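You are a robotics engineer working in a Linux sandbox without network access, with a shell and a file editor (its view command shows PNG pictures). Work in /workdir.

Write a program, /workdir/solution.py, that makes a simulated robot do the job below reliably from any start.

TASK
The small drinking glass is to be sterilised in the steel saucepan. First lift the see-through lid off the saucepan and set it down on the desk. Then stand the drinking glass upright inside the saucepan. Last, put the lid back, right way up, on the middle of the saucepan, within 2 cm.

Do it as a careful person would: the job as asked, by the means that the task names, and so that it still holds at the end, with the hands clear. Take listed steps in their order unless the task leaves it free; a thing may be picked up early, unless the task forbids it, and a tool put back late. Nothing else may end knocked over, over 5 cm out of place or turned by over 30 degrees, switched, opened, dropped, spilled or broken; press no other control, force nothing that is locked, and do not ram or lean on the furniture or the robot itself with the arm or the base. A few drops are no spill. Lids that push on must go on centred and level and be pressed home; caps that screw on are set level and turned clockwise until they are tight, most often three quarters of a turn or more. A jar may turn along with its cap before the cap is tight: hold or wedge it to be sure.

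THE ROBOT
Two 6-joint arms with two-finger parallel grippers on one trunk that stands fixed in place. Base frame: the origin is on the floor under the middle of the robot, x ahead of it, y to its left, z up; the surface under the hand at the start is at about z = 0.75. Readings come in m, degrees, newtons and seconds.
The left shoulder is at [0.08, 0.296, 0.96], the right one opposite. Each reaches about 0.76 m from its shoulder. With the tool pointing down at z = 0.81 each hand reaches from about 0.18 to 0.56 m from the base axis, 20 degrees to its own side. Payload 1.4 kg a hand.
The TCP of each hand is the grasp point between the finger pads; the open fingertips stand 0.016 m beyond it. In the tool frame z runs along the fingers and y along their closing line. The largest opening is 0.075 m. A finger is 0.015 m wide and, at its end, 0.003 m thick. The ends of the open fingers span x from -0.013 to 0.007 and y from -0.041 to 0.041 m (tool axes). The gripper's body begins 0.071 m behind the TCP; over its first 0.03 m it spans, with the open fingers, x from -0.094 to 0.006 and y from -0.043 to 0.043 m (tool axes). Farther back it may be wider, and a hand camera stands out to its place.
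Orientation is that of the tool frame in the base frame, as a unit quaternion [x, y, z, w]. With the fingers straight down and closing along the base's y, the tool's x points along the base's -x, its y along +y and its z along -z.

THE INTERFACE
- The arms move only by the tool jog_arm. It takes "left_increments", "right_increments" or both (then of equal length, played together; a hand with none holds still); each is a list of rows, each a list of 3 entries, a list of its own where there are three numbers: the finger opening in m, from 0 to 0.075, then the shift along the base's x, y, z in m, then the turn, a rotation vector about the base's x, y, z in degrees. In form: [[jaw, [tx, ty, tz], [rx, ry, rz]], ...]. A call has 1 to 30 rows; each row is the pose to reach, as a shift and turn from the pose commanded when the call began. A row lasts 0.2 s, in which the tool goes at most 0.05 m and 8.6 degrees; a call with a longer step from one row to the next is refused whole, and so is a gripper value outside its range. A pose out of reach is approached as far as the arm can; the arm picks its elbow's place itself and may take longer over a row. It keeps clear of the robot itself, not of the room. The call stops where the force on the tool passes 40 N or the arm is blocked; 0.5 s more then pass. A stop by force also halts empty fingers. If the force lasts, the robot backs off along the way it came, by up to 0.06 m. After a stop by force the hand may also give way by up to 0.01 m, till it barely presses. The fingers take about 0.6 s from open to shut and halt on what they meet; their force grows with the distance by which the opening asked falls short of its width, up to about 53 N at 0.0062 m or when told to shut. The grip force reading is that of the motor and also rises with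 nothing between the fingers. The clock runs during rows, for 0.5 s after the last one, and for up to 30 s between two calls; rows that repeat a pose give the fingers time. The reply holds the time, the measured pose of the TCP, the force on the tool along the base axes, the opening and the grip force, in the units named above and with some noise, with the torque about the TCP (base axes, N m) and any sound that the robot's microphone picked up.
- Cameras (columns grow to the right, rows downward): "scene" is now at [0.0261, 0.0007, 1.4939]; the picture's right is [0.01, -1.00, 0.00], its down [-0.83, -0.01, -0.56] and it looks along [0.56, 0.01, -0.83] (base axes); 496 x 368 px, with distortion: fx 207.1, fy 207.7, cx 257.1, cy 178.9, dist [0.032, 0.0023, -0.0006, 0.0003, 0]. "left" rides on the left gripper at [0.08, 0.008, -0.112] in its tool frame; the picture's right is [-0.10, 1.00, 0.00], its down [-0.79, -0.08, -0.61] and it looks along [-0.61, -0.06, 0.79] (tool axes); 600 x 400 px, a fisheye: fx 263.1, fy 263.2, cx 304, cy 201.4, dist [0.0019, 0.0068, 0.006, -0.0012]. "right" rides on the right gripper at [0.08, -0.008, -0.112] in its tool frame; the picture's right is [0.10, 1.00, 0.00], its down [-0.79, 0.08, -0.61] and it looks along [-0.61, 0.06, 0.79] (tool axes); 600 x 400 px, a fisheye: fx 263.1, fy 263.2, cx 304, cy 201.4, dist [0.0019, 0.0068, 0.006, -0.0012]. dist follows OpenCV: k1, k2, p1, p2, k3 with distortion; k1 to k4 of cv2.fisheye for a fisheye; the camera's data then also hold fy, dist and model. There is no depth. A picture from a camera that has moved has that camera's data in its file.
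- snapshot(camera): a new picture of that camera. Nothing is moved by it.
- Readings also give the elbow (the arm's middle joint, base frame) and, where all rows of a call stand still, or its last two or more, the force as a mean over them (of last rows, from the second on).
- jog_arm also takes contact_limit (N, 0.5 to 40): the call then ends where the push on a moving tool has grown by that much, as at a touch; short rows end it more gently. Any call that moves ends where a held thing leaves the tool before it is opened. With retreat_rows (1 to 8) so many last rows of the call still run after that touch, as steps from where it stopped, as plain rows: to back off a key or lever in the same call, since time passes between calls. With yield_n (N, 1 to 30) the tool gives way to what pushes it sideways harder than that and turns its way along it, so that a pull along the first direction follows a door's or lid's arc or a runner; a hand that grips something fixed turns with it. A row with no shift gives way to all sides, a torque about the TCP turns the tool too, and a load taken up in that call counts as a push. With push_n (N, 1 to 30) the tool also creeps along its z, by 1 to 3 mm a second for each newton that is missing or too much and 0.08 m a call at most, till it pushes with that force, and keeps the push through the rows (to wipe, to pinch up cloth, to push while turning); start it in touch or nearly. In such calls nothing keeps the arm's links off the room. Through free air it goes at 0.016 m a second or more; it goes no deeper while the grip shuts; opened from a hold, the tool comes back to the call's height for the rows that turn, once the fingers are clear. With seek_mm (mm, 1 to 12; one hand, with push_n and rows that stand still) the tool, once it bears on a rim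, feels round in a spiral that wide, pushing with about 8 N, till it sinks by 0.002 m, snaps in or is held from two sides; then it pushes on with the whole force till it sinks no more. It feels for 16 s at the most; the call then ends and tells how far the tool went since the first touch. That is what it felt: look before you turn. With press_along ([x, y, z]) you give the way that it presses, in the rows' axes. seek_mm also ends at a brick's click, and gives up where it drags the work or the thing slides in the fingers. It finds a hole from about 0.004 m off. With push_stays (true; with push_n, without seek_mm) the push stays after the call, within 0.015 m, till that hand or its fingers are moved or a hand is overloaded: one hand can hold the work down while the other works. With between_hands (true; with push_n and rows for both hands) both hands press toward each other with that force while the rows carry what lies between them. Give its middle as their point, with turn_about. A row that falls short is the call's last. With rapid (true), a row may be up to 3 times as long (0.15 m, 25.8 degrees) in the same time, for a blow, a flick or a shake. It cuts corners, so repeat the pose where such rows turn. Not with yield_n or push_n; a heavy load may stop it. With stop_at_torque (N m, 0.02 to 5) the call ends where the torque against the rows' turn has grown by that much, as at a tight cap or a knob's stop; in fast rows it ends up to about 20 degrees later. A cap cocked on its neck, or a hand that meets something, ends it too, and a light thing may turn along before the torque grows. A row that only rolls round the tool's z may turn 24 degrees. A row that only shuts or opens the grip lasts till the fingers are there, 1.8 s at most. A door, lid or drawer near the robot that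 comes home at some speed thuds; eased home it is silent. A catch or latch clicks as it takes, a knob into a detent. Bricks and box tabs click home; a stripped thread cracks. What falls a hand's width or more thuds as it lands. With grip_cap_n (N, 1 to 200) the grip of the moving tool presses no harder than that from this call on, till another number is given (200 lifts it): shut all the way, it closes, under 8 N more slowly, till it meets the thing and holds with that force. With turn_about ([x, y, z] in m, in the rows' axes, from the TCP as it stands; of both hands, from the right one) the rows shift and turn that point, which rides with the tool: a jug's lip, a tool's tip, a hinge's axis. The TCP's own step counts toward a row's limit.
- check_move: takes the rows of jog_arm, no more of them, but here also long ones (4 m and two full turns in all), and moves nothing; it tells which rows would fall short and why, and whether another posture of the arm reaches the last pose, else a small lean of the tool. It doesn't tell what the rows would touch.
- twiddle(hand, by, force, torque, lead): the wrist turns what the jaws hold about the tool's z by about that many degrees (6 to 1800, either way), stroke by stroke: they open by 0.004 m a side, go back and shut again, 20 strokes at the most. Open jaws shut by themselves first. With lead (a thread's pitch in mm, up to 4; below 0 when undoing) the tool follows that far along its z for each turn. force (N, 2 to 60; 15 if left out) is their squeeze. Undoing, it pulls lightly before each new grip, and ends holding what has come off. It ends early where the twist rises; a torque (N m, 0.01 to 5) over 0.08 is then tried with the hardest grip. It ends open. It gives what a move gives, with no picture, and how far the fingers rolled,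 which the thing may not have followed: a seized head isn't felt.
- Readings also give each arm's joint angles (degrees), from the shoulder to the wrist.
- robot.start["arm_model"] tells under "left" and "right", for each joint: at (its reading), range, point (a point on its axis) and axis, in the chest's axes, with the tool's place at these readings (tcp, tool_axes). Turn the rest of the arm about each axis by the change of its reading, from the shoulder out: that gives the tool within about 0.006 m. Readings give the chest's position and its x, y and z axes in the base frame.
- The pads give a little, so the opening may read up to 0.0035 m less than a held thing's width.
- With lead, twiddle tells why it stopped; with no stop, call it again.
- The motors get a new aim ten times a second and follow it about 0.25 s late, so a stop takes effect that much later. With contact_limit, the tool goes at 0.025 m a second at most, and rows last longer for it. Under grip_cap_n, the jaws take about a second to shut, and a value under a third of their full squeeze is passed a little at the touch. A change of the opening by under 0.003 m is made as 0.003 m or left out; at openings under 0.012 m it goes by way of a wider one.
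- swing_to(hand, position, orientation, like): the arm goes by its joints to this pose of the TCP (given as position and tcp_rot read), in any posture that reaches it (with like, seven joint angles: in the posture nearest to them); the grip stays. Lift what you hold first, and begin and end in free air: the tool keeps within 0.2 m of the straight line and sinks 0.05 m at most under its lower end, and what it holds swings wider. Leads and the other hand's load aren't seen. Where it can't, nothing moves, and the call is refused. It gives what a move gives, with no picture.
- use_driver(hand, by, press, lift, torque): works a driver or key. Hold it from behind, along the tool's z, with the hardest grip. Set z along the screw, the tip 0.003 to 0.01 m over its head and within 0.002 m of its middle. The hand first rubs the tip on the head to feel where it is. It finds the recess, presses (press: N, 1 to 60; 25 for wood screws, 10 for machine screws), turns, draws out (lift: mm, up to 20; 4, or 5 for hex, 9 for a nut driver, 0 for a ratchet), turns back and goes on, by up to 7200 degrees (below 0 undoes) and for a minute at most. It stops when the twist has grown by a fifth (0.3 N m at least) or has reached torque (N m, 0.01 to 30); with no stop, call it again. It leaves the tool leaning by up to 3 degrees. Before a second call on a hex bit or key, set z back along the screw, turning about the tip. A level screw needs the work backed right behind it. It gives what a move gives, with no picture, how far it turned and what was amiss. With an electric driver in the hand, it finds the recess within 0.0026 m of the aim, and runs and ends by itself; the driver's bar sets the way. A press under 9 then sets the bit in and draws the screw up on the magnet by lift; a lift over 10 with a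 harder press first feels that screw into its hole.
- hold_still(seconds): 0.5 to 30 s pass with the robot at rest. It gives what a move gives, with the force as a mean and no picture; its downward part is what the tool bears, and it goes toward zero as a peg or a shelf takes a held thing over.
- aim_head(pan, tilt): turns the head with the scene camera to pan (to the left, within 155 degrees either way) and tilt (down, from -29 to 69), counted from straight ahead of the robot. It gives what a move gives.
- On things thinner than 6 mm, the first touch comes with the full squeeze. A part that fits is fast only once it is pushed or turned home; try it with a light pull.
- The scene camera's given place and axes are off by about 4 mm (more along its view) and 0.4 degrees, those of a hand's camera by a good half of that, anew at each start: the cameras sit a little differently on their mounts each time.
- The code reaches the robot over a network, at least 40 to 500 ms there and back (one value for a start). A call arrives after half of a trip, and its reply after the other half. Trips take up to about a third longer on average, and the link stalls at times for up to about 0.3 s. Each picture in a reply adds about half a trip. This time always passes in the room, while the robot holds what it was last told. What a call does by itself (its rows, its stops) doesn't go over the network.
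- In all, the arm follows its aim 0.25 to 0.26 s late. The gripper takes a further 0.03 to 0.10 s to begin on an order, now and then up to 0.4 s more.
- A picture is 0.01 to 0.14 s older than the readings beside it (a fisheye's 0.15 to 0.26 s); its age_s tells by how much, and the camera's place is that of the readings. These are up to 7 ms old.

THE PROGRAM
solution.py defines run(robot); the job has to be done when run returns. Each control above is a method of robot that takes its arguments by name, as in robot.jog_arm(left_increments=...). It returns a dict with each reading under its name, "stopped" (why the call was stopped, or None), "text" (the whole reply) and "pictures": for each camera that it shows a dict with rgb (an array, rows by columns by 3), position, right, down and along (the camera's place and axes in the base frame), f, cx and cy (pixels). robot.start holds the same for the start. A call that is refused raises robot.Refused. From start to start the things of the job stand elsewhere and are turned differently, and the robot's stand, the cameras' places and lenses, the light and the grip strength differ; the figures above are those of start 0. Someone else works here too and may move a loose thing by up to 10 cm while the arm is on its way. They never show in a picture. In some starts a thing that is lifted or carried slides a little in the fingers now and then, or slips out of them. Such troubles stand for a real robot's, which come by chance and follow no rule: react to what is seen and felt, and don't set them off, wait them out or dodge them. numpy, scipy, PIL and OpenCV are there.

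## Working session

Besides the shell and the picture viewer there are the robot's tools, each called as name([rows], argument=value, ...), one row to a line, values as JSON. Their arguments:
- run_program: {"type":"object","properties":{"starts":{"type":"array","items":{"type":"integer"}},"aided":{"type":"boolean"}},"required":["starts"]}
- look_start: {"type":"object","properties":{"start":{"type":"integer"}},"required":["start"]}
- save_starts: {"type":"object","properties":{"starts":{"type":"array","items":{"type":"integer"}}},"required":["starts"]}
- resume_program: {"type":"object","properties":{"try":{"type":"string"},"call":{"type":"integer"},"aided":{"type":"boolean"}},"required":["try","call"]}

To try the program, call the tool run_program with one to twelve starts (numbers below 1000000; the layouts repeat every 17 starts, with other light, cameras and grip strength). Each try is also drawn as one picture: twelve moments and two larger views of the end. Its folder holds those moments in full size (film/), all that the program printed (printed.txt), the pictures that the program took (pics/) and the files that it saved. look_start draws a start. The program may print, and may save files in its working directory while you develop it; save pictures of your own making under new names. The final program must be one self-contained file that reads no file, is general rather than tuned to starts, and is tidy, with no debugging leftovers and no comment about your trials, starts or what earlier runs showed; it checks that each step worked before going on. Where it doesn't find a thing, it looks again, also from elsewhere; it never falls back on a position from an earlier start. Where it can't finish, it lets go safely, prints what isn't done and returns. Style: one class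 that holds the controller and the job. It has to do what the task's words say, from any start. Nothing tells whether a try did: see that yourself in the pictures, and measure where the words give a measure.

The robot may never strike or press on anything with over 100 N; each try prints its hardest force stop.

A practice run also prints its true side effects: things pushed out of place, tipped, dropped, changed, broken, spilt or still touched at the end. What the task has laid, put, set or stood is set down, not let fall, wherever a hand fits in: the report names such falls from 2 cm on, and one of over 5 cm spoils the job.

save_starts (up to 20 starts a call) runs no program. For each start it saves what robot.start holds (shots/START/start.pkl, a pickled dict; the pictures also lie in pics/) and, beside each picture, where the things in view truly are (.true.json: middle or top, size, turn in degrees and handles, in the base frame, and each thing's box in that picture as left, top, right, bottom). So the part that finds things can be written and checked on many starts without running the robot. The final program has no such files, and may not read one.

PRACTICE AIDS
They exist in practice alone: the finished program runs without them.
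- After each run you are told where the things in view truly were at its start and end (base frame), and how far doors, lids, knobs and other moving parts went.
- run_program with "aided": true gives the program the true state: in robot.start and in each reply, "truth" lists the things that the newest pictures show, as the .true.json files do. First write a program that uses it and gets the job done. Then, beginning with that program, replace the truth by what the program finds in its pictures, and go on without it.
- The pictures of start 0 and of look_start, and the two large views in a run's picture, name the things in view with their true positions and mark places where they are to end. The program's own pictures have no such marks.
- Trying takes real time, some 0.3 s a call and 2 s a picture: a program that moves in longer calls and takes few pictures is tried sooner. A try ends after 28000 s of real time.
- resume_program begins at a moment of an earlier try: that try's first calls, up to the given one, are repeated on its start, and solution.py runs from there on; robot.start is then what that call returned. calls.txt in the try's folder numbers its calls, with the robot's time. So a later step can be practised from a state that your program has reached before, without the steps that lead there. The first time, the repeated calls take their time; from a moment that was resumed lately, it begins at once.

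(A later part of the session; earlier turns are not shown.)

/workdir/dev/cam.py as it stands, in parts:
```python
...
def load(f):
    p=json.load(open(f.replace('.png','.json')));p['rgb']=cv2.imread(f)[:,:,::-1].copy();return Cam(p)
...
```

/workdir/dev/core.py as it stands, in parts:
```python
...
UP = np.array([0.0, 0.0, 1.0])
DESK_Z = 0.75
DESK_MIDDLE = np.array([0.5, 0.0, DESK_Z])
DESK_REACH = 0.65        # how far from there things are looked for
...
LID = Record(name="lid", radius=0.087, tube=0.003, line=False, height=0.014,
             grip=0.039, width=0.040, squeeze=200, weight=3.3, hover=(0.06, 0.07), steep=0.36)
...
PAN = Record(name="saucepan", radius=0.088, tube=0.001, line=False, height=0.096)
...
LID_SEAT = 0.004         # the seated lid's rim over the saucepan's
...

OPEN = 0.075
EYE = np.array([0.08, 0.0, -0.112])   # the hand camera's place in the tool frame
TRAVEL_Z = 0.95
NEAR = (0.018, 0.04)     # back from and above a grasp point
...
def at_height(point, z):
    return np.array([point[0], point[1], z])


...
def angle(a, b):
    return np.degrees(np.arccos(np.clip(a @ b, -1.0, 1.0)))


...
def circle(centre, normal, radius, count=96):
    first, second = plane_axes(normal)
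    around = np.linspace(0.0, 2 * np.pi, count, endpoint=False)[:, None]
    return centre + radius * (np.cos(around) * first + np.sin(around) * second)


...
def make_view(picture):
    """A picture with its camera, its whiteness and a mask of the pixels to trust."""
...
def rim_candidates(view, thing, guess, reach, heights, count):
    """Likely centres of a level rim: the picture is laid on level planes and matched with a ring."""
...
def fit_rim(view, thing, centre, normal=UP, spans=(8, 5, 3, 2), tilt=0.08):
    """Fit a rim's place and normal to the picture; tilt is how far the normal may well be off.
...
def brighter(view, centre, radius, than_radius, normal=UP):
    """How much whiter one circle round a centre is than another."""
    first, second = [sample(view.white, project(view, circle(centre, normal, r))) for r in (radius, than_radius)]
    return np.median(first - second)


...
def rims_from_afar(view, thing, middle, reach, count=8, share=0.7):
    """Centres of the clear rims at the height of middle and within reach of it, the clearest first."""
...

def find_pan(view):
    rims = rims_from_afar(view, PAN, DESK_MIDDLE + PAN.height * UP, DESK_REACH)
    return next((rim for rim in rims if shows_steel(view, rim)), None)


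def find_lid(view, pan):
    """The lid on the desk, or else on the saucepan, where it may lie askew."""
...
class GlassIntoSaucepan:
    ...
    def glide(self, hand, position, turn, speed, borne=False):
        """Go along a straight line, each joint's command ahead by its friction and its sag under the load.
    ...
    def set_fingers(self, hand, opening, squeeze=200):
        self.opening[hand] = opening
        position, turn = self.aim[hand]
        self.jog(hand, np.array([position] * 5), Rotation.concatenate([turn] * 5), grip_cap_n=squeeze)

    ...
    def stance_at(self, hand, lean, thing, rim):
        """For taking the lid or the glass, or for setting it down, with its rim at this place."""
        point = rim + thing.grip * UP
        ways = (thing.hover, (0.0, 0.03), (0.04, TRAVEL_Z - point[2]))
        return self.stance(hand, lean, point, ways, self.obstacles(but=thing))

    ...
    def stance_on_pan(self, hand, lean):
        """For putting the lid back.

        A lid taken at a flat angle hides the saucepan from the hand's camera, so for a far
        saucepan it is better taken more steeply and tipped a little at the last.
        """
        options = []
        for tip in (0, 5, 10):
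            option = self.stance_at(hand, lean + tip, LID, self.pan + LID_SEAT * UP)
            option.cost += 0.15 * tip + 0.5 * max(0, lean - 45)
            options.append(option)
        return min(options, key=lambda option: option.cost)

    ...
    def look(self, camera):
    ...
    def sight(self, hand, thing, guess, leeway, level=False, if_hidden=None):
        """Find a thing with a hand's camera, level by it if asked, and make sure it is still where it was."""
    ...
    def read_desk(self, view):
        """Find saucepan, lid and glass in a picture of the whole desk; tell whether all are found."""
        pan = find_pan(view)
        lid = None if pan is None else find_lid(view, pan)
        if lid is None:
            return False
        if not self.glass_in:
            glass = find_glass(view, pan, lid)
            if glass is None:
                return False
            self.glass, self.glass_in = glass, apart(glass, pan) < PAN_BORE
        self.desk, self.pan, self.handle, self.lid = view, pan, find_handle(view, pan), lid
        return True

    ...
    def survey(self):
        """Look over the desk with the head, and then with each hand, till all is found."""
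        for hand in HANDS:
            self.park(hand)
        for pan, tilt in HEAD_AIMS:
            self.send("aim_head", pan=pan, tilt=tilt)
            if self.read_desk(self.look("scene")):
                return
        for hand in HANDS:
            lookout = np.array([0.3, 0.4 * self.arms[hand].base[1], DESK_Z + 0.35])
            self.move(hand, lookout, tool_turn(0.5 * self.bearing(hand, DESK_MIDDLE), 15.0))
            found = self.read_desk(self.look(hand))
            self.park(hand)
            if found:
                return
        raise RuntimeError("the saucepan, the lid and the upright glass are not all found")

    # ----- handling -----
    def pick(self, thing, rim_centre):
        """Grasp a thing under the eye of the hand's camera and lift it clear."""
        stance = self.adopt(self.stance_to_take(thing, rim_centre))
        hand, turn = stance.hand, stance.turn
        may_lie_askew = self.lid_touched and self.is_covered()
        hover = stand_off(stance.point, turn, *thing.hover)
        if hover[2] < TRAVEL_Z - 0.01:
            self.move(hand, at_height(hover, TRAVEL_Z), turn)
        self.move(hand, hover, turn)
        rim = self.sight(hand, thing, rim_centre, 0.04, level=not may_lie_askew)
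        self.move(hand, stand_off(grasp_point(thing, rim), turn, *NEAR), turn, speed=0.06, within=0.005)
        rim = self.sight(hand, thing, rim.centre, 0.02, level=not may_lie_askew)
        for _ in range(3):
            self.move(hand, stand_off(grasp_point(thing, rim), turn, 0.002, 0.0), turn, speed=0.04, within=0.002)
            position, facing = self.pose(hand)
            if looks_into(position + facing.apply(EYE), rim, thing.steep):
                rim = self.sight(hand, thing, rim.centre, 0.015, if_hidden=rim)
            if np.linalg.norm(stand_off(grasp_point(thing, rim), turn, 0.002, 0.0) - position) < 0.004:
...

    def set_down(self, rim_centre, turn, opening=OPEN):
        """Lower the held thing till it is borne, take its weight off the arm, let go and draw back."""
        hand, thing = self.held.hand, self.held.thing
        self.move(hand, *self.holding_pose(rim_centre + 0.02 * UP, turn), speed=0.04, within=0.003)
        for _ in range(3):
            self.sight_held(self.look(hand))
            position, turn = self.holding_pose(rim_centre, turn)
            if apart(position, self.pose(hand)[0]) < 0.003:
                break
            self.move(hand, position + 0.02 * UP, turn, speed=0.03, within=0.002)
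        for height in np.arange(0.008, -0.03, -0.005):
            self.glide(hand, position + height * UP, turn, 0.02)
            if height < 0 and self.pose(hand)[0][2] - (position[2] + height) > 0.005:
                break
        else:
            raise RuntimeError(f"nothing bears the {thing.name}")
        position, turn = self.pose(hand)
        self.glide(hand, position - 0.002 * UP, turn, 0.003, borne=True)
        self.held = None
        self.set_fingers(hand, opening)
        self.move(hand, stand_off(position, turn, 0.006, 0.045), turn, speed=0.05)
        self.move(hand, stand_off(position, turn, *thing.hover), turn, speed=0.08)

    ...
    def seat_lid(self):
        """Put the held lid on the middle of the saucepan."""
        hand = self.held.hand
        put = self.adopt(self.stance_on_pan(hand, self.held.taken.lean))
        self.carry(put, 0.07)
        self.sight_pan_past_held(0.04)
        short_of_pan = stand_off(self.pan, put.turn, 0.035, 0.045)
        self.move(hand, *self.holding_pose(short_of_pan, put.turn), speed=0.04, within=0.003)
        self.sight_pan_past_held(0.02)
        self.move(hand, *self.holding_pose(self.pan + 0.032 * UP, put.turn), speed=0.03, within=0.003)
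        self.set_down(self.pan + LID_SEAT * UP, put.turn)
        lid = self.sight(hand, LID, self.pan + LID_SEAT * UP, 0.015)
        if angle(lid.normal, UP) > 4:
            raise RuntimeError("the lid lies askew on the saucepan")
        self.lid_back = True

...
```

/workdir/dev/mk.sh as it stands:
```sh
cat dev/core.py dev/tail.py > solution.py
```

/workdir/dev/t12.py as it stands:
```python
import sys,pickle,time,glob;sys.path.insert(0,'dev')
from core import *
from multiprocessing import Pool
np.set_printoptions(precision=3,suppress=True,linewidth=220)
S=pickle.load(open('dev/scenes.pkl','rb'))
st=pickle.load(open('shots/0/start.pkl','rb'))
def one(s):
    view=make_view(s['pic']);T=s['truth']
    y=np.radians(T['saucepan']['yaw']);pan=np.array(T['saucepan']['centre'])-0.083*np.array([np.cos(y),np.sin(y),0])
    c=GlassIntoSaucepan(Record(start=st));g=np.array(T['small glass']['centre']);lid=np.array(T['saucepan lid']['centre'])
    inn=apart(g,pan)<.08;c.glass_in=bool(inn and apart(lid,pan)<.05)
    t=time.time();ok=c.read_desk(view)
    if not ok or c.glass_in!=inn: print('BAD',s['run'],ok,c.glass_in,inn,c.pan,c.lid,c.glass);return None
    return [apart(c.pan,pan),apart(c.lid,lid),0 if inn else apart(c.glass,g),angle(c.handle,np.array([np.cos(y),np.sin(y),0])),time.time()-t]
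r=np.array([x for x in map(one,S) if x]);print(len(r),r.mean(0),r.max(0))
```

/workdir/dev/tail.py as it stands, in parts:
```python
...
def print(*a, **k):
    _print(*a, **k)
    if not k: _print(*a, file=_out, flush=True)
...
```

View /workdir/dev/a.png

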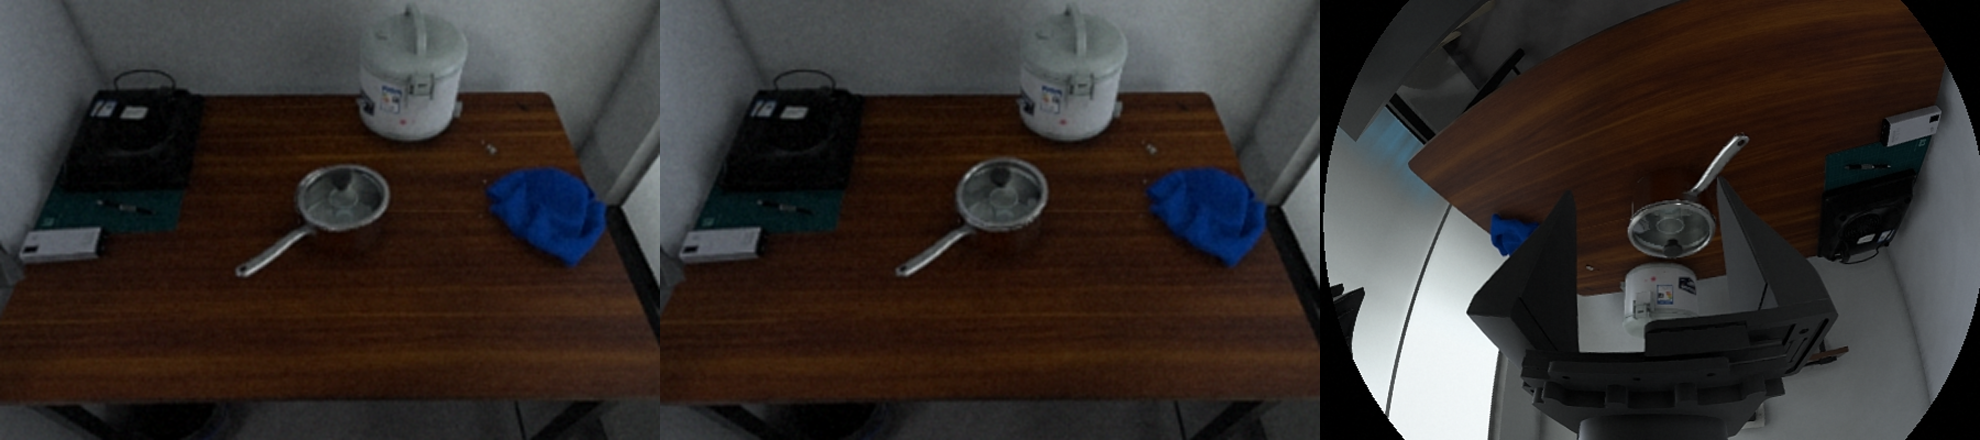

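```bash
cd /workdir && python - <<'EOF'
p='dev/core.py';s=open(p).read()
def rep(a,b):
    global s
    assert s.count(a)==1,(s.count(a),a)
    s=s.replace(a,b)
rep('''def find_pan(view):
    rims = rims_from_afar(view, PAN, DESK_MIDDLE + PAN.height * UP, DESK_REACH)
''','''def find_pan(view, last_seen):
    """The saucepan.  A lid that lies askew blurs its rim, so a less clear one will do where it was last seen."""
    rims = rims_from_afar(view, PAN, DESK_MIDDLE + PAN.height * UP, DESK_REACH)
    if last_seen is not None:
        rims += rims_from_afar(view, PAN, at_height(last_seen, DESK_Z + PAN.height), 0.04, share=0.45)
''')
rep("pan = find_pan(view)\n","pan = find_pan(view, self.pan)\n")
rep("rim = self.sight(hand, thing, rim_centre, 0.04, level=not may_lie_askew)","rim = self.sight(hand, thing, rim_centre, 0.08 if self.desk.fisheye else 0.04, level=not may_lie_askew)")
rep('''        for tip in (0, 5, 10):
            option = self.stance_at(hand, lean + tip, LID, self.pan + LID_SEAT * UP)
            option.cost += 0.15 * tip + 0.5 * max(0, lean - 45)
''','''        for tip in (0, 5, 10, 15):
            option = self.stance_at(hand, lean + tip, LID, self.pan + LID_SEAT * UP)
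            option.cost += 0.15 * tip + 10 * (lean > 45)
''')
rep('''    def set_down(self, rim_centre, turn, opening=OPEN):
        """Lower the held thing till it is borne, take its weight off the arm, let go and draw back."""
''','''    def set_down(self, rim_centre, turn, opening=OPEN, settle=0.0):
        """Lower the held thing till it is borne, take its weight off the arm, let go and draw back.

        With settle it is first slid round a circle of that radius, so that it finds its seat.
        """
''')
rep('''            raise RuntimeError(f"nothing bears the {thing.name}")
''','''            raise RuntimeError(f"nothing bears the {thing.name}")
        if settle:
            for point in (*circle(position, UP, settle, 6), position):
                self.glide(hand, point + height * UP, turn, 0.02)
''')
rep("self.set_down(self.pan + LID_SEAT * UP, put.turn)\n","self.set_down(self.pan + LID_SEAT * UP, put.turn, settle=0.01)\n")
open(p,'w').write(s)
EOF
sed -i 's/find_pan(\([a-z]*\))/find_pan(\1,None)/' dev/t12.py; sh dev/mk.sh; awk 'length>120' dev/core.py; cat dev/faults.py; python - <<'EOF'
import sys,pickle;sys.path.insert(0,'dev')
from core import *
np.set_printoptions(precision=3,suppress=True,linewidth=200)
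log=pickle.load(open('runs/018_start96/log.pkl','rb'))
for i in (22,37,38,39,40):
    v=make_view(log[i]['pic']);p=find_pan(v,np.array([.678,.015,.842]));print(i,p,find_lid(v,p))
EOF
```

```text
FAULTS = {0: 'blind', 11: 'blind', 16: 'blind', 1: 'askew15', 7: 'askew25', 8: 'under', 3: 'under', 2: 'giveup', 9: 'dropglass', 14: 'check', 5: 'droplid', 10: 'droplid',
          4: 'under', 13: 'dropglass', 6: 'askew40', 12: 'dropglassin', 15: 'giveup2'}
class Faulty(Dev):
    fault = None; fired = 0
    def read_desk(self, view):
        if self.fault is None:
            c = [x['centre'] for x in self.state['truth'] if x['name'] == 'saucepan lid'][0]
            self.fault = FAULTS.get(min(LAYOUTS, key=lambda n: apart(LAYOUTS[n], c)), ''); print('FAULT', self.fault)
        if self.fault == 'blind' and not view.fisheye: return False
        return super().read_desk(view)
    def set_down(self, c, turn, **k):
        if self.fault.startswith('askew') and self.glass_in and not self.fired:
            self.fired = 1; c = c + np.array([0.6, -0.8, 0.4]) * int(self.fault[5:]) / 1000 * [1, 1, 0] + 0.012 * UP
        if self.fault == 'under' and not self.fired:
            self.fired = 1
            self.move(self.held.hand, *self.holding_pose(c + 0.02 * UP, turn), speed=0.04)
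            h = self.pan + 0.23 * self.handle; c = at_height(h + 0.085 * unit(at_height(c - h, 0)), c[2])
        if self.fault == 'dropglassin' and self.held.thing is GLASS and not self.fired:
            self.fired = 1
            self.move(self.held.hand, *self.holding_pose(c + 0.018 * UP, turn), speed=0.04)
            self.set_fingers(self.held.hand, 0.075)
        super().set_down(c, turn, **k)
    def sight_held(self, view):
        if not self.fired and (self.fault, self.held.thing.name) in (('dropglass', 'glass'), ('droplid', 'lid')):
            self.fired = 1; self.set_fingers(self.held.hand, 0.075)
        return super().sight_held(view)
    def stand_glass(self):
        if self.fault.startswith('giveup'): raise RuntimeError('injected')
        super().stand_glass()
        if self.fault == 'check':
            self.glass_in = False; raise RuntimeError('injected')
    def set_aside(self):
        if self.fault == 'giveup2' and self.held.thing is GLASS: raise RuntimeError('injected')
        super().set_aside()
Dev = Faulty
ROUNDS = 9
22 [0.685 0.013 0.846] [0.685 0.013 0.85 ]
37 [0.678 0.017 0.846] [0.696 0.012 0.85 ]
38 [0.675 0.016 0.846] [0.675 0.016 0.85 ]
39 [0.68  0.021 0.846] [0.676 0.021 0.85 ]
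40 [0.698 0.011 0.846] [0.698 0.011 0.85 ]
```

```bash
cd /workdir && cat > dev/faults2.py <<'EOF'

class Faulty(Dev):
    fired = 0
    def set_down(self, c, turn, **k):
        if self.glass_in and not self.fired and self.pan[0] < 0.65:
            self.fired = 1; a = 1000 * self.pan[1]; r = 0.010 + 0.006 * ((1000 * self.pan[0]) % 1)
            print('FAULT off', round(r * 1000), round(np.degrees(a) % 360))
            c = c + r * np.array([np.cos(a), np.sin(a), 0])
        super().set_down(c, turn, **k)
Dev = Faulty
EOF
cat dev/core.py dev/tail.py dev/faults2.py > solution.py
```

```text
(no output)
```

run_program(starts=[45,62,28,96,113,130,0,2,5,7,10,13], aided=true)

```text
start 45: the program ran to its end; ended at 209 s after 113 calls; force stops 0; side effects: none; picture: runs/019_start45/film.png
truly, at the start (base frame, m): saucepan lid middle [0.669, 0.02, 0.865], turned 137.0 degrees; repair desk top [0.722, 0.05, 0.75], turned -90.0 degrees; small glass middle [0.359, -0.164, 0.786], turned -148.0 degrees; saucepan middle [0.608, 0.076, 0.799], turned 137.0 degrees
truly, at the end (base frame, m): saucepan lid middle [0.668, 0.02, 0.865], turned 151.0 degrees; repair desk top [0.722, 0.05, 0.75], turned -90.0 degrees; small glass middle [0.675, 0.021, 0.791], turned -110.0 degrees; saucepan middle [0.608, 0.077, 0.799], turned 138.0 degrees
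truly, parts that move: lid latch turns from 0 (shut) to 60 (open) degrees: -0 at the start, -0 to -0 on the way, -0 at the end; cook lever slides from 0 (shut) to 12 (open) mm: -0 at the start, -0 to -0 on the way, -0 at the end; rice cooker lid turns from 0 (shut) to 93 (open) degrees: -0 at the start, -0 to -0 on the way, -0 at the end
Setback: the lid is 5 cm from where it was seen.
Done: the glass stands in the saucepan and the lid is back on.

start 62: the program ran to its end; ended at 213 s after 106 calls; force stops 0; side effects: none; picture: runs/019_start62/film.png
truly, at the start (base frame, m): saucepan lid middle [0.669, 0.02, 0.865], turned 137.0 degrees; repair desk top [0.722, 0.05, 0.75], turned -90.0 degrees; small glass middle [0.359, -0.164, 0.786], turned -148.0 degrees; saucepan middle [0.608, 0.076, 0.799], turned 137.0 degrees
truly, at the end (base frame, m): saucepan lid middle [0.669, 0.02, 0.865], turned 137.0 degrees; repair desk top [0.722, 0.05, 0.75], turned -90.0 degrees; small glass middle [0.69, 0.01, 0.791], turned -115.0 degrees; saucepan middle [0.608, 0.076, 0.799], turned 137.0 degrees
truly, parts that move: lid latch turns from 0 (shut) to 60 (open) degrees: -0 at the start, -0 to -0 on the way, -0 at the end; cook lever slides from 0 (shut) to 12 (open) mm: -0 at the start, -0 to -0 on the way, -0 at the end; rice cooker lid turns from 0 (shut) to 93 (open) degrees: -0 at the start, -0 to -0 on the way, -0 at the end
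Done: the glass stands in the saucepan and the lid is back on.

start 28: the program ran to its end; ended at 268 s after 140 calls; force stops 0; side effects: none; picture: runs/019_start28/film.png
truly, at the start (base frame, m): saucepan lid middle [0.669, 0.02, 0.865], turned 137.0 degrees; repair desk top [0.722, 0.05, 0.75], turned -90.0 degrees; small glass middle [0.359, -0.164, 0.786], turned -148.0 degrees; saucepan middle [0.608, 0.076, 0.799], turned 137.0 degrees
truly, at the end (base frame, m): saucepan lid middle [0.673, 0.026, 0.869], turned 155.0 degrees; repair desk top [0.722, 0.05, 0.75], turned -90.0 degrees; small glass middle [0.684, 0.012, 0.791], turned -120.0 degrees; saucepan middle [0.608, 0.076, 0.799], turned 137.0 degrees
truly, parts that move: lid latch turns from 0 (shut) to 60 (open) degrees: -0 at the start, -0 to -0 on the way, -0 at the end; cook lever slides from 0 (shut) to 12 (open) mm: -0 at the start, -0 to -0 on the way, -0 at the end; rice cooker lid turns from 0 (shut) to 93 (open) degrees: -0 at the start, -0 to -0 on the way, -0 at the end
  !! 45 stopped in row 6 (left hand): the held thing left the tool; the commanded pose is now the measured one []
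Setback: the glass has left the fingers.
  !! 91 stopped in row 8 (left hand): the held thing left the tool; the commanded pose is now the measured one []
Setback: the lid has left the fingers.
Done: the glass stands in the saucepan and the lid is back on.

start 96: the program ran to its end; ended at 228 s after 108 calls; force stops 0; side effects: none; picture: runs/019_start96/film.png
truly, at the start (base frame, m): saucepan lid middle [0.669, 0.02, 0.865], turned 137.0 degrees; repair desk top [0.722, 0.05, 0.75], turned -90.0 degrees; small glass middle [0.359, -0.164, 0.786], turned -148.0 degrees; saucepan middle [0.608, 0.076, 0.799], turned 137.0 degrees
truly, at the end (base frame, m): saucepan lid middle [0.669, 0.019, 0.865], turned 135.0 degrees; repair desk top [0.722, 0.05, 0.75], turned -90.0 degrees; small glass middle [0.681, 0.008, 0.791], turned -117.0 degrees; saucepan middle [0.608, 0.075, 0.799], turned 137.0 degrees
truly, parts that move: lid latch turns from 0 (shut) to 60 (open) degrees: -0 at the start, -0 to -0 on the way, -0 at the end; cook lever slides from 0 (shut) to 12 (open) mm: -0 at the start, -0 to -0 on the way, -0 at the end; rice cooker lid turns from 0 (shut) to 93 (open) degrees: -0 at the start, -0 to -0 on the way, -0 at the end
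Done: the glass stands in the saucepan and the lid is back on.

start 113: the program ran to its end; ended at 205 s after 104 calls; force stops 0; side effects: none; picture: runs/019_start113/film.png
truly, at the start (base frame, m): saucepan lid middle [0.669, 0.02, 0.865], turned 137.0 degrees; repair desk top [0.722, 0.05, 0.75], turned -90.0 degrees; small glass middle [0.359, -0.164, 0.786], turned -148.0 degrees; saucepan top [0.669, 0.02, 0.755], turned 137.0 degrees; saucepan middle [0.608, 0.076, 0.799], turned 137.0 degrees
truly, at the end (base frame, m): saucepan lid middle [0.668, 0.021, 0.866], turned 135.0 degrees; repair desk top [0.722, 0.05, 0.75], turned -90.0 degrees; small glass middle [0.691, 0.012, 0.791], turned -115.0 degrees; saucepan top [0.669, 0.02, 0.755], turned 138.0 degrees; saucepan middle [0.607, 0.076, 0.799], turned 138.0 degrees
truly, parts that move: lid latch turns from 0 (shut) to 60 (open) degrees: -0 at the start, -0 to -0 on the way, -0 at the end; cook lever slides from 0 (shut) to 12 (open) mm: -0 at the start, -0 to -0 on the way, -0 at the end; rice cooker lid turns from 0 (shut) to 93 (open) degrees: -0 at the start, -0 to -0 on the way, -0 at the end
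Done: the glass stands in the saucepan and the lid is back on.

start 130: the program ran to its end; ended at 537 s after 294 calls; force stops 0; side effects: none; picture: runs/019_start130/film.png
truly, at the start (base frame, m): saucepan lid middle [0.669, 0.02, 0.865], turned 137.0 degrees; repair desk top [0.722, 0.05, 0.75], turned -90.0 degrees; small glass middle [0.359, -0.164, 0.786], turned -148.0 degrees; saucepan middle [0.608, 0.076, 0.799], turned 137.0 degrees
truly, at the end (base frame, m): saucepan lid middle [0.658, 0.025, 0.869], turned 146.0 degrees; repair desk top [0.722, 0.05, 0.75], turned -90.0 degrees; small glass middle [0.676, 0.013, 0.791], turned -126.0 degrees; saucepan top [0.669, 0.02, 0.755], turned 138.0 degrees; saucepan middle [0.608, 0.076, 0.799], turned 138.0 degrees
truly, parts that move: lid latch turns from 0 (shut) to 60 (open) degrees: -0 at the start, -0 to -0 on the way, -0 at the end; cook lever slides from 0 (shut) to 12 (open) mm: -0 at the start, -0 to -0 on the way, -0 at the end; rice cooker lid turns from 0 (shut) to 93 (open) degrees: -0 at the start, -0 to -0 on the way, -0 at the end
Setback: the lid lies askew on the saucepan.
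Setback: the saucepan, the lid and the upright glass are not all found.
Setback: the saucepan, the lid and the upright glass are not all found.
Setback: the saucepan, the lid and the upright glass are not all found.
Setback: the saucepan, the lid and the upright glass are not all found.
Setback: the saucepan, the lid and the upright glass are not all found.
Setback: the saucepan, the lid and the upright glass are not all found.
Setback: the saucepan, the lid and the upright glass are not all found.
Setback: the saucepan, the lid and the upright glass are not all found.
Setback: the saucepan, the lid and the upright glass are not all found.
Setback: the saucepan, the lid and the upright glass are not all found.
Setback: the saucepan, the lid and the upright glass are not all found.
Setback: the saucepan, the lid and the upright glass are not all found.
Setback: the saucepan, the lid and the upright glass are not all found.
Not done: the glass stands in the saucepan, but the lid is not back on.

start 0: the program ran to its end; ended at 291 s after 161 calls; force stops 0; side effects: none; picture: runs/019_start0/film.png
truly, at the start (base frame, m): saucepan lid middle [0.572, 0.131, 0.865], turned 38.0 degrees; repair desk top [0.672, 0.1, 0.75], turned -90.0 degrees; small glass middle [0.314, 0.006, 0.786], turned -21.0 degrees; saucepan top [0.572, 0.131, 0.755], turned 38.0 degrees; saucepan middle [0.638, 0.182, 0.799], turned 38.0 degrees
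truly, at the end (base frame, m): saucepan lid middle [0.572, 0.132, 0.865], turned 24.0 degrees; repair desk top [0.672, 0.1, 0.75], turned -90.0 degrees; small glass middle [0.576, 0.133, 0.791], turned 21.0 degrees; saucepan top [0.572, 0.131, 0.755], turned 38.0 degrees; saucepan middle [0.638, 0.182, 0.799], turned 38.0 degrees
truly, parts that move: lid latch turns from 0 (shut) to 60 (open) degrees: -0 at the start, -0 to -0 on the way, -0 at the end; cook lever slides from 0 (shut) to 12 (open) mm: -0 at the start, -0 to -0 on the way, -0 at the end
  !! 45 stopped in row 7 (left hand): the held thing left the tool; the commanded pose is now the measured one []
Setback: the glass has left the fingers.
FAULT off 12 13
Setback: the lid is 2 cm from where it was seen.
Done: the glass stands in the saucepan and the lid is back on.

start 2: the program ran to its end; ended at 180 s after 101 calls; force stops 0; side effects: none; picture: runs/019_start2/film.png
truly, at the start (base frame, m): saucepan lid middle [0.41, 0.146, 0.865], turned 2.0 degrees; repair desk top [0.622, 0.1, 0.75], turned -90.0 degrees; small glass middle [0.407, -0.082, 0.786], turned 46.0 degrees; saucepan top [0.41, 0.146, 0.755], turned 2.0 degrees; saucepan middle [0.493, 0.15, 0.799], turned 2.0 degrees
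truly, at the end (base frame, m): saucepan lid middle [0.409, 0.146, 0.866], turned 4.0 degrees; repair desk top [0.622, 0.1, 0.75], turned -90.0 degrees; small glass middle [0.417, 0.143, 0.791], turned 70.0 degrees; saucepan top [0.41, 0.146, 0.755], turned 3.0 degrees; saucepan middle [0.493, 0.149, 0.799], turned 3.0 degrees; microfibre cloth middle [0.596, -0.38, 0.772], its own corners [[0.626, -0.292, 0.753], [0.708, -0.46, 0.757], [0.566, -0.461, 0.759], [0.538, -0.3, 0.753]], 38% lying open
truly, parts that move: lid latch turns from 0 (shut) to 60 (open) degrees: -0 at the start, -0 to -0 on the way, -0 at the end
FAULT off 13 210
Done: the glass stands in the saucepan and the lid is back on.

start 5: the program ran to its end; ended at 263 s after 151 calls; force stops 0; side effects: none; picture: runs/019_start5/film.png
truly, at the start (base frame, m): saucepan lid middle [0.609, 0.135, 0.865], turned -84.0 degrees; repair desk top [0.672, 0.1, 0.75], turned -90.0 degrees; small glass middle [0.42, -0.023, 0.786], turned 123.0 degrees; saucepan top [0.609, 0.135, 0.755], turned -84.0 degrees; saucepan middle [0.617, 0.052, 0.799], turned -84.0 degrees
truly, at the end (base frame, m): saucepan lid middle [0.61, 0.134, 0.865], turned -87.0 degrees; repair desk top [0.672, 0.1, 0.75], turned -90.0 degrees; small glass middle [0.63, 0.127, 0.791], turned 146.0 degrees; saucepan top [0.609, 0.135, 0.755], turned -84.0 degrees; saucepan middle [0.618, 0.052, 0.799], turned -84.0 degrees
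truly, parts that move: lid latch turns from 0 (shut) to 60 (open) degrees: -0 at the start, -0 to -0 on the way, -0 at the end; cook lever slides from 0 (shut) to 12 (open) mm: -0 at the start, -0 to -0 on the way, -0 at the end; power bank button slides from 0 (shut) to 1 (open) mm: -0 at the start, -0 to -0 on the way, -0 at the end; rice cooker lid turns from 0 (shut) to 93 (open) degrees: -0 at the start, -0 to -0 on the way, -0 at the end
FAULT off 12 357
Setback: the lid is 2 cm from where it was seen.
Done: the glass stands in the saucepan and the lid is back on.

start 7: the program ran to its end; ended at 188 s after 100 calls; force stops 0; side effects: none; picture: runs/019_start7/film.png
truly, at the start (base frame, m): saucepan lid middle [0.41, 0.062, 0.865], turned 112.0 degrees; repair desk top [0.622, 0.1, 0.75], turned -90.0 degrees; small glass middle [0.28, -0.12, 0.786], turned 151.0 degrees; saucepan top [0.41, 0.062, 0.755], turned 111.0 degrees; saucepan middle [0.379, 0.139, 0.799], turned 111.0 degrees; microfibre cloth middle [0.596, -0.38, 0.772], its own corners [[0.626, -0.292, 0.753], [0.708, -0.46, 0.757], [0.566, -0.46, 0.759], [0.538, -0.3, 0.753]], 38% lying open
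truly, at the end (base frame, m): saucepan lid middle [0.409, 0.061, 0.865], turned 111.0 degrees; repair desk top [0.622, 0.1, 0.75], turned -90.0 degrees; small glass middle [0.415, 0.058, 0.791], turned 175.0 degrees; saucepan top [0.41, 0.061, 0.755], turned 111.0 degrees; saucepan middle [0.379, 0.139, 0.799], turned 111.0 degrees; microfibre cloth middle [0.596, -0.38, 0.772], its own corners [[0.626, -0.292, 0.753], [0.708, -0.46, 0.757], [0.566, -0.46, 0.759], [0.538, -0.3, 0.753]], 38% lying open
truly, parts that move: lid latch turns from 0 (shut) to 60 (open) degrees: -0 at the start, -0 to -0 on the way, -0 at the end
FAULT off 11 162
Done: the glass stands in the saucepan and the lid is back on.

start 10: the program ran to its end; ended at 188 s after 106 calls; force stops 0; side effects: none; picture: runs/019_start10/film.png
truly, at the start (base frame, m): saucepan lid middle [0.604, -0.087, 0.865], turned 103.0 degrees; repair desk top [0.672, 0.05, 0.75], turned -90.0 degrees; small glass middle [0.328, -0.09, 0.786], turned -104.0 degrees; saucepan top [0.604, -0.087, 0.755], turned 103.0 degrees; saucepan middle [0.585, -0.006, 0.799], turned 103.0 degrees
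truly, at the end (base frame, m): saucepan lid middle [0.607, -0.092, 0.869], turned 110.0 degrees; repair desk top [0.672, 0.05, 0.75], turned -90.0 degrees; small glass middle [0.62, -0.081, 0.791], turned -117.0 degrees; saucepan top [0.604, -0.087, 0.755], turned 103.0 degrees; saucepan middle [0.585, -0.006, 0.799], turned 103.0 degrees
truly, parts that move: lid latch turns from 0 (shut) to 60 (open) degrees: -0 at the start, -0 to -0 on the way, -0 at the end; rice cooker lid turns from 0 (shut) to 93 (open) degrees: -0 at the start, -0 to -0 on the way, -0 at the end; cook lever slides from 0 (shut) to 12 (open) mm: -0 at the start, -0 to -0 on the way, -0 at the end
FAULT off 12 272
Done: the glass stands in the saucepan and the lid is back on.

start 13: the program ran to its end; ended at 273 s after 149 calls; force stops 0; side effects: none; picture: runs/019_start13/film.png
truly, at the start (base frame, m): saucepan lid middle [0.608, 0.106, 0.865], turned -95.0 degrees; repair desk top [0.672, 0.15, 0.75], turned -90.0 degrees; small glass middle [0.384, -0.006, 0.786], turned 110.0 degrees; saucepan top [0.608, 0.106, 0.755], turned -95.0 degrees; saucepan middle [0.601, 0.023, 0.799], turned -95.0 degrees
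truly, at the end (base frame, m): saucepan lid middle [0.61, 0.106, 0.865], turned -96.0 degrees; small glass middle [0.626, 0.098, 0.791], turned 133.0 degrees; saucepan top [0.609, 0.105, 0.755], turned -95.0 degrees; saucepan middle [0.603, 0.022, 0.799], turned -95.0 degrees
truly, parts that move: lid latch turns from 0 (shut) to 60 (open) degrees: -0 at the start, -0 to -0 on the way, -0 at the end; cook lever slides from 0 (shut) to 12 (open) mm: -0 at the start, -0 to -0 on the way, -0 at the end; rice cooker lid turns from 0 (shut) to 93 (open) degrees: -0 at the start, -0 to -0 on the way, -0 at the end
FAULT off 13 217
Setback: the lid is 2 cm from where it was seen.
Done: the glass stands in the saucepan and the lid is back on.
```

```bash
cd /workdir && cat > dev/seat.py <<'EOF'
import sys,re
for d in sys.argv[1:]:
    L=open('runs/'+d+'/log.txt').read().split('\n');print('==',d)
    on=False
    for i,l in enumerate(L):
        if 'seat_lid/set_down' in l and not on:
            on=True
            for k in range(i-1,0,-1):
                if 'LOOK' in L[k]: print('  before',re.search(r"lid', ([^)]*)",L[k]).group(1));break
        if on:
            if 'set_down' in l and '/move' not in l:
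                m=re.search(r'at (\[.*?\]) err (\[.*?\]) (\[.*?\]).*F (\[.*?\])',l);print('    ',*[re.sub(' +',' ',x) for x in m.groups()])
            elif 'LOOK' in l: print('  after',re.search(r"lid', ([^)]*)",l).group(1),re.sub(' +',' ',L[i+1])[:110]);break
EOF
python dev/seat.py 019_start28 019_start130 019_start10 019_start5 019_start62
```

```text
== 019_start28
== 019_start130
== 019_start10
== 019_start5
== 019_start62
```

```bash
cd /workdir && sed -i "s/if 'seat_lid\/set_down' in l and not on:/if 'set_down\/set_down' in l and not on and 'w 0.0' in l and float(l.split(' w ')[1])<.045 and float(re.search(r'at \\\\[(.*?)\\\\]',l).group(1).split()[2])>.86:/" dev/seat.py && python dev/seat.py 019_start28 019_start130 019_start10 019_start5 019_start62
```

```text
== 019_start28
  before [0.663, 0.02, 0.881], 7
     [0.6632 0.0213 0.8993] [ 0.1 -0.3 -0.2] [ 0.1 -0.2 -0.1] [0.0, -0.4, -0.9]
     [0.663 0.0213 0.8973] [-0.1 -0.3 2.8] [ 0.2 -0.1 -0. ] [-2.8, 1.0, -1.0]
     [0.6652 0.0208 0.896 ] [ 2.1 -0.8 6.5] [-0.3 -1. 0.3] [14.4, -6.7, -0.3]
     [0.6611 0.0196 0.8974] [ 8. -2. 7.9] [-0.8 -2.3 0.2] [7.9, -3.2, -2.7]
     [0.6624 0.0172 0.8952] [4.3 4.3 5.7] [-0.1 -1.1 0.3] [-8.4, 4.9, -2.8]
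     [0.67 0.0147 0.8959] [1.9 1.8 6.4] [ 0. -1. 0.5] [-8.5, 4.7, -3.2]
     [0.6749 0.0205 0.8949] [ 1.8 -1.1 5.4] [-0.4 -0.8 0.4] [-1.0, -0.3, -1.7]
     [0.673 0.0245 0.8952] [ 4.9 -5.7 5.7] [-1.3 -1.9 0.1] [9.3, -4.7, -1.6]
     [0.667 0.0254 0.8991] [ 8.9 -4.8 9.6] [-1.3 -2.8 0.4] [7.7, -4.1, -2.0]
     [0.6675 0.0236 0.8962] [4.4 2. 6.7] [-0.5 -1.2 0.4] [-3.5, 2.2, -2.4]
     [0.6686 0.0254 0.8934] [ 1.1 1.8 -0.8] [-0. -0.1 0.3] [2.7, -0.9, 1.2]
  after [0.673, 0.026, 0.869], 4  find lid [0.6712 0.0276 0.8506] d=[4.2 7.7 0.6] n=[-1.6 -3.6] share 0.72 sup 0.85
== 019_start130
  before [0.656, 0.022, 0.891], 7
     [0.659 0.0223 0.9007] [-0.7 -0.2 0.1] [-0.2 0.1 0.2] [5.5, -3.1, -0.1]
     [0.6605 0.023 0.8993] [0.8 0.5 3.7] [-0.3 -0.3 0.3] [6.2, -2.4, 1.0]
     [0.6614 0.0216 0.8979] [ 1.7 -0.9 7.3] [-0.4 -0.9 0.1] [10.4, -4.0, -1.0]
     [0.6535 0.0236 0.8979] [3.8 1.1 7.3] [-0.5 -1. 0.2] [8.4, -2.1, -2.2]
     [0.6539 0.0162 0.8968] [-0.8 2.4 6.2] [-0.4 -0.4 -0. ] [-8.0, 4.0, -3.2]
     [0.665 0.0144 0.8967] [0.3 0.6 6.1] [-0.3 -0.4 0.2] [-8.8, 3.9, -2.5]
     [0.6685 0.0221 0.8969] [-1.2 -0.4 6.3] [-0.2 -0.1 0.2] [-4.2, 1.4, -2.7]
     [0.667 0.0259 0.8996] [ 2.3 -5.3 9. ] [-1.4 -1.4 -0.2] [8.6, -4.7, -2.3]
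     [0.6566 0.0297 0.8977] [ 1.9 -1.5 7.1] [-0.7 -1.1 -0.1] [7.1, -4.8, -2.6]
     [0.6598 0.0241 0.8969] [0.1 1.6 6.3] [-0.6 -0.8 0. ] [-6.9, 4.6, -3.2]
     [0.6595 0.0254 0.8952] [-0.3 1.3 0.3] [ 0. -0.1 0.2] [-0.7, 0.1, -0.9]
  after [0.658, 0.025, 0.869], 7  find lid [0.6622 0.0265 0.8505] d=[-13.4 2.8 4.3] n=[ 5.1 -1.9] share 0.44 sup 0.52
== 019_start10
  before [0.602, -0.099, 0.884], 0
     [ 0.6145 -0.0906 0.8992] [1.5 1.6 3.4] [ 0.2 -0.4 0. ] [2.1, 1.0, -0.3]
     [ 0.6149 -0.0909 0.8959] [1.9 1.3 5.1] [ 0.3 -0.5 0.1] [2.2, 0.5, -0.4]
     [ 0.6165 -0.0899 0.8952] [3.5 2.3 9.4] [ 0.5 -1. 0.1] [3.6, 1.3, 0.9]
     [ 0.6121 -0.088 0.8975] [ 9.1 4.2 11.7] [ 1. -2.5 0.3] [7.9, 3.1, -2.7]
     [ 0.613 -0.096 0.8964] [ 5. 4.8 10.6] [ 1.2 -1.7 0.2] [-3.5, -0.8, -1.8]
     [ 0.6198 -0.0984 0.8949] [1.8 2.4 9.1] [ 0.4 -0.9 0.2] [-6.4, -1.2, -2.3]
     [ 0.6235 -0.0925 0.8942] [ 0.5 -0.3 8.4] [ 0.2 -0.7 0.3] [-5.5, -2.4, -2.7]
     [ 0.6227 -0.085 0.8936] [ 4.7 -1.5 7.8] [-0.4 -1.4 0.1] [5.0, 1.2, 1.5]
     [ 0.6161 -0.0832 0.8946] [8.1 0.3 8.8] [ 0. -1.9 0.3] [8.5, 2.4, -1.8]
     [ 0.6171 -0.0868 0.894 ] [4.1 5.4 8.2] [ 0. -1.7 0.5] [0.8, 0.9, -0.6]
     [ 0.6167 -0.086 0.8934] [-0.4 0.8 1.4] [0. 0.1 0.2] [0.2, 0.5, 1.6]
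  after [0.607, -0.092, 0.869], 3  find lid [ 0.6134 -0.0925 0.8476] d=[ 4. -9.3 2.5] n=[-1.2 3.4] share 0.68 sup 0.80
== 019_start5
  before [0.618, 0.131, 0.887], 1
     [0.6239 0.1315 0.894 ] [ 0.3 -1.1 -1.1] [ 0.1 -0.2 -0.1] [-0.4, 0.0, -2.1]
     [0.6244 0.1315 0.8935] [ 0.8 -1.1 3.4] [ 0.1 -0.4 -0. ] [2.2, -0.7, -1.6]
     [0.629 0.1296 0.8918] [ 5.4 -3. 6.7] [-0.5 -1.6 -0.1] [5.2, -1.3, -0.1]
     [0.6213 0.1291 0.8915] [ 7.7 -3.5 6.4] [-0.8 -2.1 -0. ] [9.0, -2.6, -0.6]
     [0.6222 0.1266 0.8922] [3.6 2.7 7.1] [-0.1 -1.1 0.2] [-4.5, 2.2, -1.6]
     [0.6316 0.1229 0.8924] [ 3. -1. 7.3] [-0.4 -0.9 -0.2] [-15.6, 5.6, -5.5]
     [0.6373 0.1283 0.8927] [ 3.7 -4.3 7.6] [-0.5 -1.4 -0. ] [3.2, -1.5, -0.5]
     [0.6355 0.1358 0.8931] [ 6.9 -5.4 8. ] [-0.3 -2.3 -0.3] [4.6, -2.0, -1.6]
     [0.6271 0.1395 0.8926] [ 8.5 -1.7 7.5] [-0.1 -2.4 -0.5] [0.6, -0.1, -2.5]
     [0.6278 0.1336 0.8922] [4.2 1. 7.1] [-0.1 -1.3 -0.2] [-8.3, 2.9, -3.1]
     [0.6277 0.1344 0.8913] [-0.1 0.8 1.1] [ 0.3 -0.3 0.1] [4.5, -2.2, 3.0]
  after [0.622, 0.135, 0.869], 7  find lid [0.6256 0.1328 0.8495] d=[15.3 0.9 3.7] n=[-6. -0.1] share 0.96 sup 0.96
== 019_start62
  before [0.664, 0.018, 0.888], 9
     [0.6699 0.0204 0.9058] [-0.3 0.1 3.9] [ 0.4 -0.4 -0.1] [-10.4, 4.7, -3.5]
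     [0.6698 0.02 0.8998] [-0.4 -0.3 2.9] [ 0.3 -0.2 -0.2] [-3.8, 0.7, -1.8]
     [0.6702 0.0195 0.9 ] [ 0. -0.8 8.1] [ 0.2 -0.4 -0.4] [-0.2, -0.4, 1.0]
     [0.667 0.0183 0.9016] [ 6.8 -2. 9.7] [-0.6 -1.9 -0.2] [9.2, -4.2, -1.2]
     [0.6686 0.015 0.8993] [3.4 3.3 7.4] [ 0.3 -1. 0.1] [-5.0, 4.1, -2.4]
     [0.6762 0.0132 0.8979] [1. 1.5 6. ] [ 0.1 -0.5 0. ] [-4.2, 1.5, -1.2]
     [0.6803 0.0196 0.8958] [ 0.1 -0.7 3.9] [ 0.2 -0.2 -0. ] [0.9, -0.8, -1.2]
     [0.6796 0.0212 0.898 ] [ 4.4 -7.8 6.1] [-0.9 -1.8 -0.4] [8.6, -5.4, -3.1]
     [0.6747 0.023 0.903 ] [ 9.5 -6. 11.1] [-1.5 -3. -0.4] [7.9, -2.7, -1.9]
     [0.6724 0.0211 0.898 ] [2.2 0.8 6.1] [-0.1 -0.8 -0.1] [-7.8, 4.5, -3.4]
     [0.6724 0.0221 0.8949] [ 0. 1. -1.1] [ 0.2 0.2 -0.1] [-0.2, 0.7, 0.2]
  after [0.669, 0.02, 0.865], 0  find lid [0.6755 0.0182 0.8474] d=[ 0.2 0.7 -1.4] n=[ 1.1 -0.2] share 0.71 sup 0.87
```

```bash
cd /workdir && grep -n "survey" runs/019_start130/log.txt | grep LOOK | sed -n 4,9p | cut -c1-60; python - <<'EOF'
import sys,pickle;sys.path.insert(0,'dev')
from core import *
np.set_printoptions(precision=3,suppress=True,linewidth=200)
log=pickle.load(open('runs/019_start130/log.pkl','rb'))
idx=[i for i,e in enumerate(log) if 'survey' in e['tag']][3:9]
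for i in idx:
    v=make_view(log[i]['pic']);p=find_pan(v,np.array([.675,.02,.846]));print(i,log[i]['cam'],p,end=' ')
    m=np.array([.675,.02,.846])
    fits=[fit_rim(v,PAN,s,spans=(3,2,2,1.5),tilt=.01) for s in rim_candidates(v,PAN,m,.04,[0.],8)]
    print([(f.centre.round(3).tolist(),round(float(f.share),2)) for f in sorted(fits,key=lambda f:-f.share)[:2]])
    if p is not None:
        rims=[p+LID_SEAT*UP]+rims_from_afar(v,LID,p+LID_SEAT*UP,0.08,share=0.5)
        print('    ',[(r.round(3).tolist(),round(float(brighter(v,fit_rim(v,PAN,r,spans=(4,3,2,1.5),tilt=.02).centre,.082,.066)),2)) for r in rims[:4]])
EOF
python - <<'EOF'
import glob,re,numpy as np
v=[]
for f in glob.glob('/workdir/runs/01[025678]*/log.txt'):
    L=open(f).read().split('\n')
    for i,l in enumerate(L):
        if 'LOOK' in l and 'seat_lid' in l and 'w 0.07' in L[i-1] and 'find lid [' in L[i+1]:
            c,t=re.search(r"lid', (\[.*?\]), (\d+)",l).groups();n=np.array(re.search(r'n=\[(.*?)\]',L[i+1]).group(1).split(),float);d=np.array(re.search(r'd=\[(.*?)\]',L[i+1]).group(1).split(),float)
            v.append((eval(c)[2],np.hypot(*n),np.hypot(*d[:2]),d[2]))
v=np.array(v);s=v[:,0]<.8675
print(s.sum(),np.percentile(v[s,1:],[5,50,90,97,100],axis=0).round(1).T);print(v[~s].round(3))
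EOF
```

```text
138:  LOOK 24 #114 t=222.8 attempt/survey scene [('n lid', [
140:  LOOK 25 #116 t=224.9 attempt/survey scene [('n lid', [
142:  LOOK 26 #118 t=227.3 attempt/survey scene [('n lid', [
144:  LOOK 27 #120 t=229.3 attempt/survey scene [('n lid', [
147:  LOOK 28 #122 t=233.5 attempt/survey left [('n lid', [0
151:  LOOK 29 #125 t=241.2 attempt/survey right [('n lid', [
24 scene [0.668 0.026 0.846] [([0.632, 0.024, 0.882], 0.94), ([0.632, 0.024, 0.881], 0.93)]
     [([0.668, 0.026, 0.85], -0.03), ([0.663, 0.025, 0.85], -0.03), ([0.663, 0.025, 0.85], -0.03), ([0.663, 0.025, 0.85], -0.03)]
25 scene [0.669 0.023 0.846] [([0.641, 0.02, 0.874], 0.92), ([0.64, 0.02, 0.875], 0.91)]
     [([0.669, 0.023, 0.85], 0.1), ([0.665, 0.022, 0.85], 0.1), ([0.665, 0.022, 0.85], 0.1), ([0.665, 0.022, 0.85], 0.1)]
26 scene [0.665 0.025 0.846] [([0.636, 0.025, 0.875], 0.99), ([0.636, 0.025, 0.875], 0.99)]
     [([0.665, 0.025, 0.85], 0.09), ([0.661, 0.025, 0.85], 0.08), ([0.661, 0.024, 0.85], 0.08), ([0.661, 0.024, 0.85], 0.09)]
27 scene [0.669 0.027 0.846] [([0.635, 0.026, 0.882], 0.96), ([0.635, 0.026, 0.881], 0.95)]
     [([0.669, 0.027, 0.85], 0.01), ([0.665, 0.027, 0.85], -0.0), ([0.665, 0.027, 0.85], 0.02), ([0.665, 0.027, 0.85], 0.01)]
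28 left None [([0.675, 0.027, 0.826], 0.62), ([0.661, 0.032, 0.835], 0.6)]
29 right [ 0.632 -0.001  0.846] [([0.644, 0.007, 0.837], 0.45), ([0.669, 0.023, 0.82], 0.44)]
     [([0.632, -0.001, 0.85], 0.08), ([0.628, -0.003, 0.85], 0.11), ([0.619, -0.002, 0.85], 0.13), ([0.613, -0.002, 0.85], 0.13)]
51 [[ 0.2  0.6  1.2  1.6  1.8]
 [ 0.2  1.6  3.8  4.4  4.5]
 [-1.6 -0.3  0.6  0.8  0.9]]
[[ 0.869  4.958  8.896  7.   ]
 [ 0.869  4.876  5.908  3.6  ]
 [ 0.872  4.455 45.961  6.3  ]
 [ 0.869  5.908 12.8    2.6  ]]
```

```bash
cd /workdir && python - <<'EOF'
p='dev/core.py';s=open(p).read()
def rep(a,b):
    global s
    assert s.count(a)==1,(s.count(a),a)
    s=s.replace(a,b)
rep('''    def read_desk(self, view):
        """Find saucepan, lid and glass in a picture of the whole desk; tell whether all are found."""
        pan = find_pan(view, self.pan)
        lid = None if pan is None else find_lid(view, pan)
        if lid is None:
            return False
''','''    def read_desk(self, view, last_resort=False):
        """Find saucepan, lid and glass in a picture of the whole desk; tell whether all are found.

        As a last resort, a lid that shows nowhere is sought on the saucepan, where a hand can look closely.
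        """
        pan = find_pan(view, self.pan)
        lid = None if pan is None else find_lid(view, pan)
        if pan is None or (lid is None and not last_resort):
            return False
        lid = pan + LID_SEAT * UP if lid is None else lid
''')
rep('''        raise RuntimeError("the saucepan, the lid and the upright glass are not all found")
''','''        if not self.read_desk(self.look("scene"), last_resort=True):
            raise RuntimeError("the saucepan, the lid and the upright glass are not all found")
''')
rep("if angle(lid.normal, UP) > 4:","if angle(lid.normal, UP) > 2.8:")
rep('''        With settle it is first slid round a circle of that radius, so that it finds its seat.
''','''        With settle it is first held loosely and slid round a circle of that radius, so that it finds its seat.
''')
rep('''            for point in (*circle(position, UP, settle, 6), position):
                self.glide(hand, point + height * UP, turn, 0.02)
''','''            self.set_fingers(hand, 0.0, LOOSE_GRIP)
            for point in (*circle(position, UP, settle, 6), position):
                self.glide(hand, point + (height - 0.003) * UP, turn, 0.02)
''')
rep("OPEN = 0.075\n","OPEN = 0.075\nLOOSE_GRIP = 6           # N\n")
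open(p,'w').write(s)
t=open('dev/tail.py').read()
t=t.replace("def read_desk(self, view):\n        r = super().read_desk(view)","def read_desk(self, view, **k):\n        r = super().read_desk(view, **k)")
open('dev/tail.py','w').write(t)
t=open('dev/faults.py').read()
t=t.replace("def read_desk(self, view):","def read_desk(self, view, **k):").replace("return super().read_desk(view)","return super().read_desk(view, **k)")
open('dev/faults.py','w').write(t)
EOF
awk 'length>120' dev/core.py; cat dev/core.py dev/tail.py dev/faults2.py > solution.py
```

```text
(no output)
```

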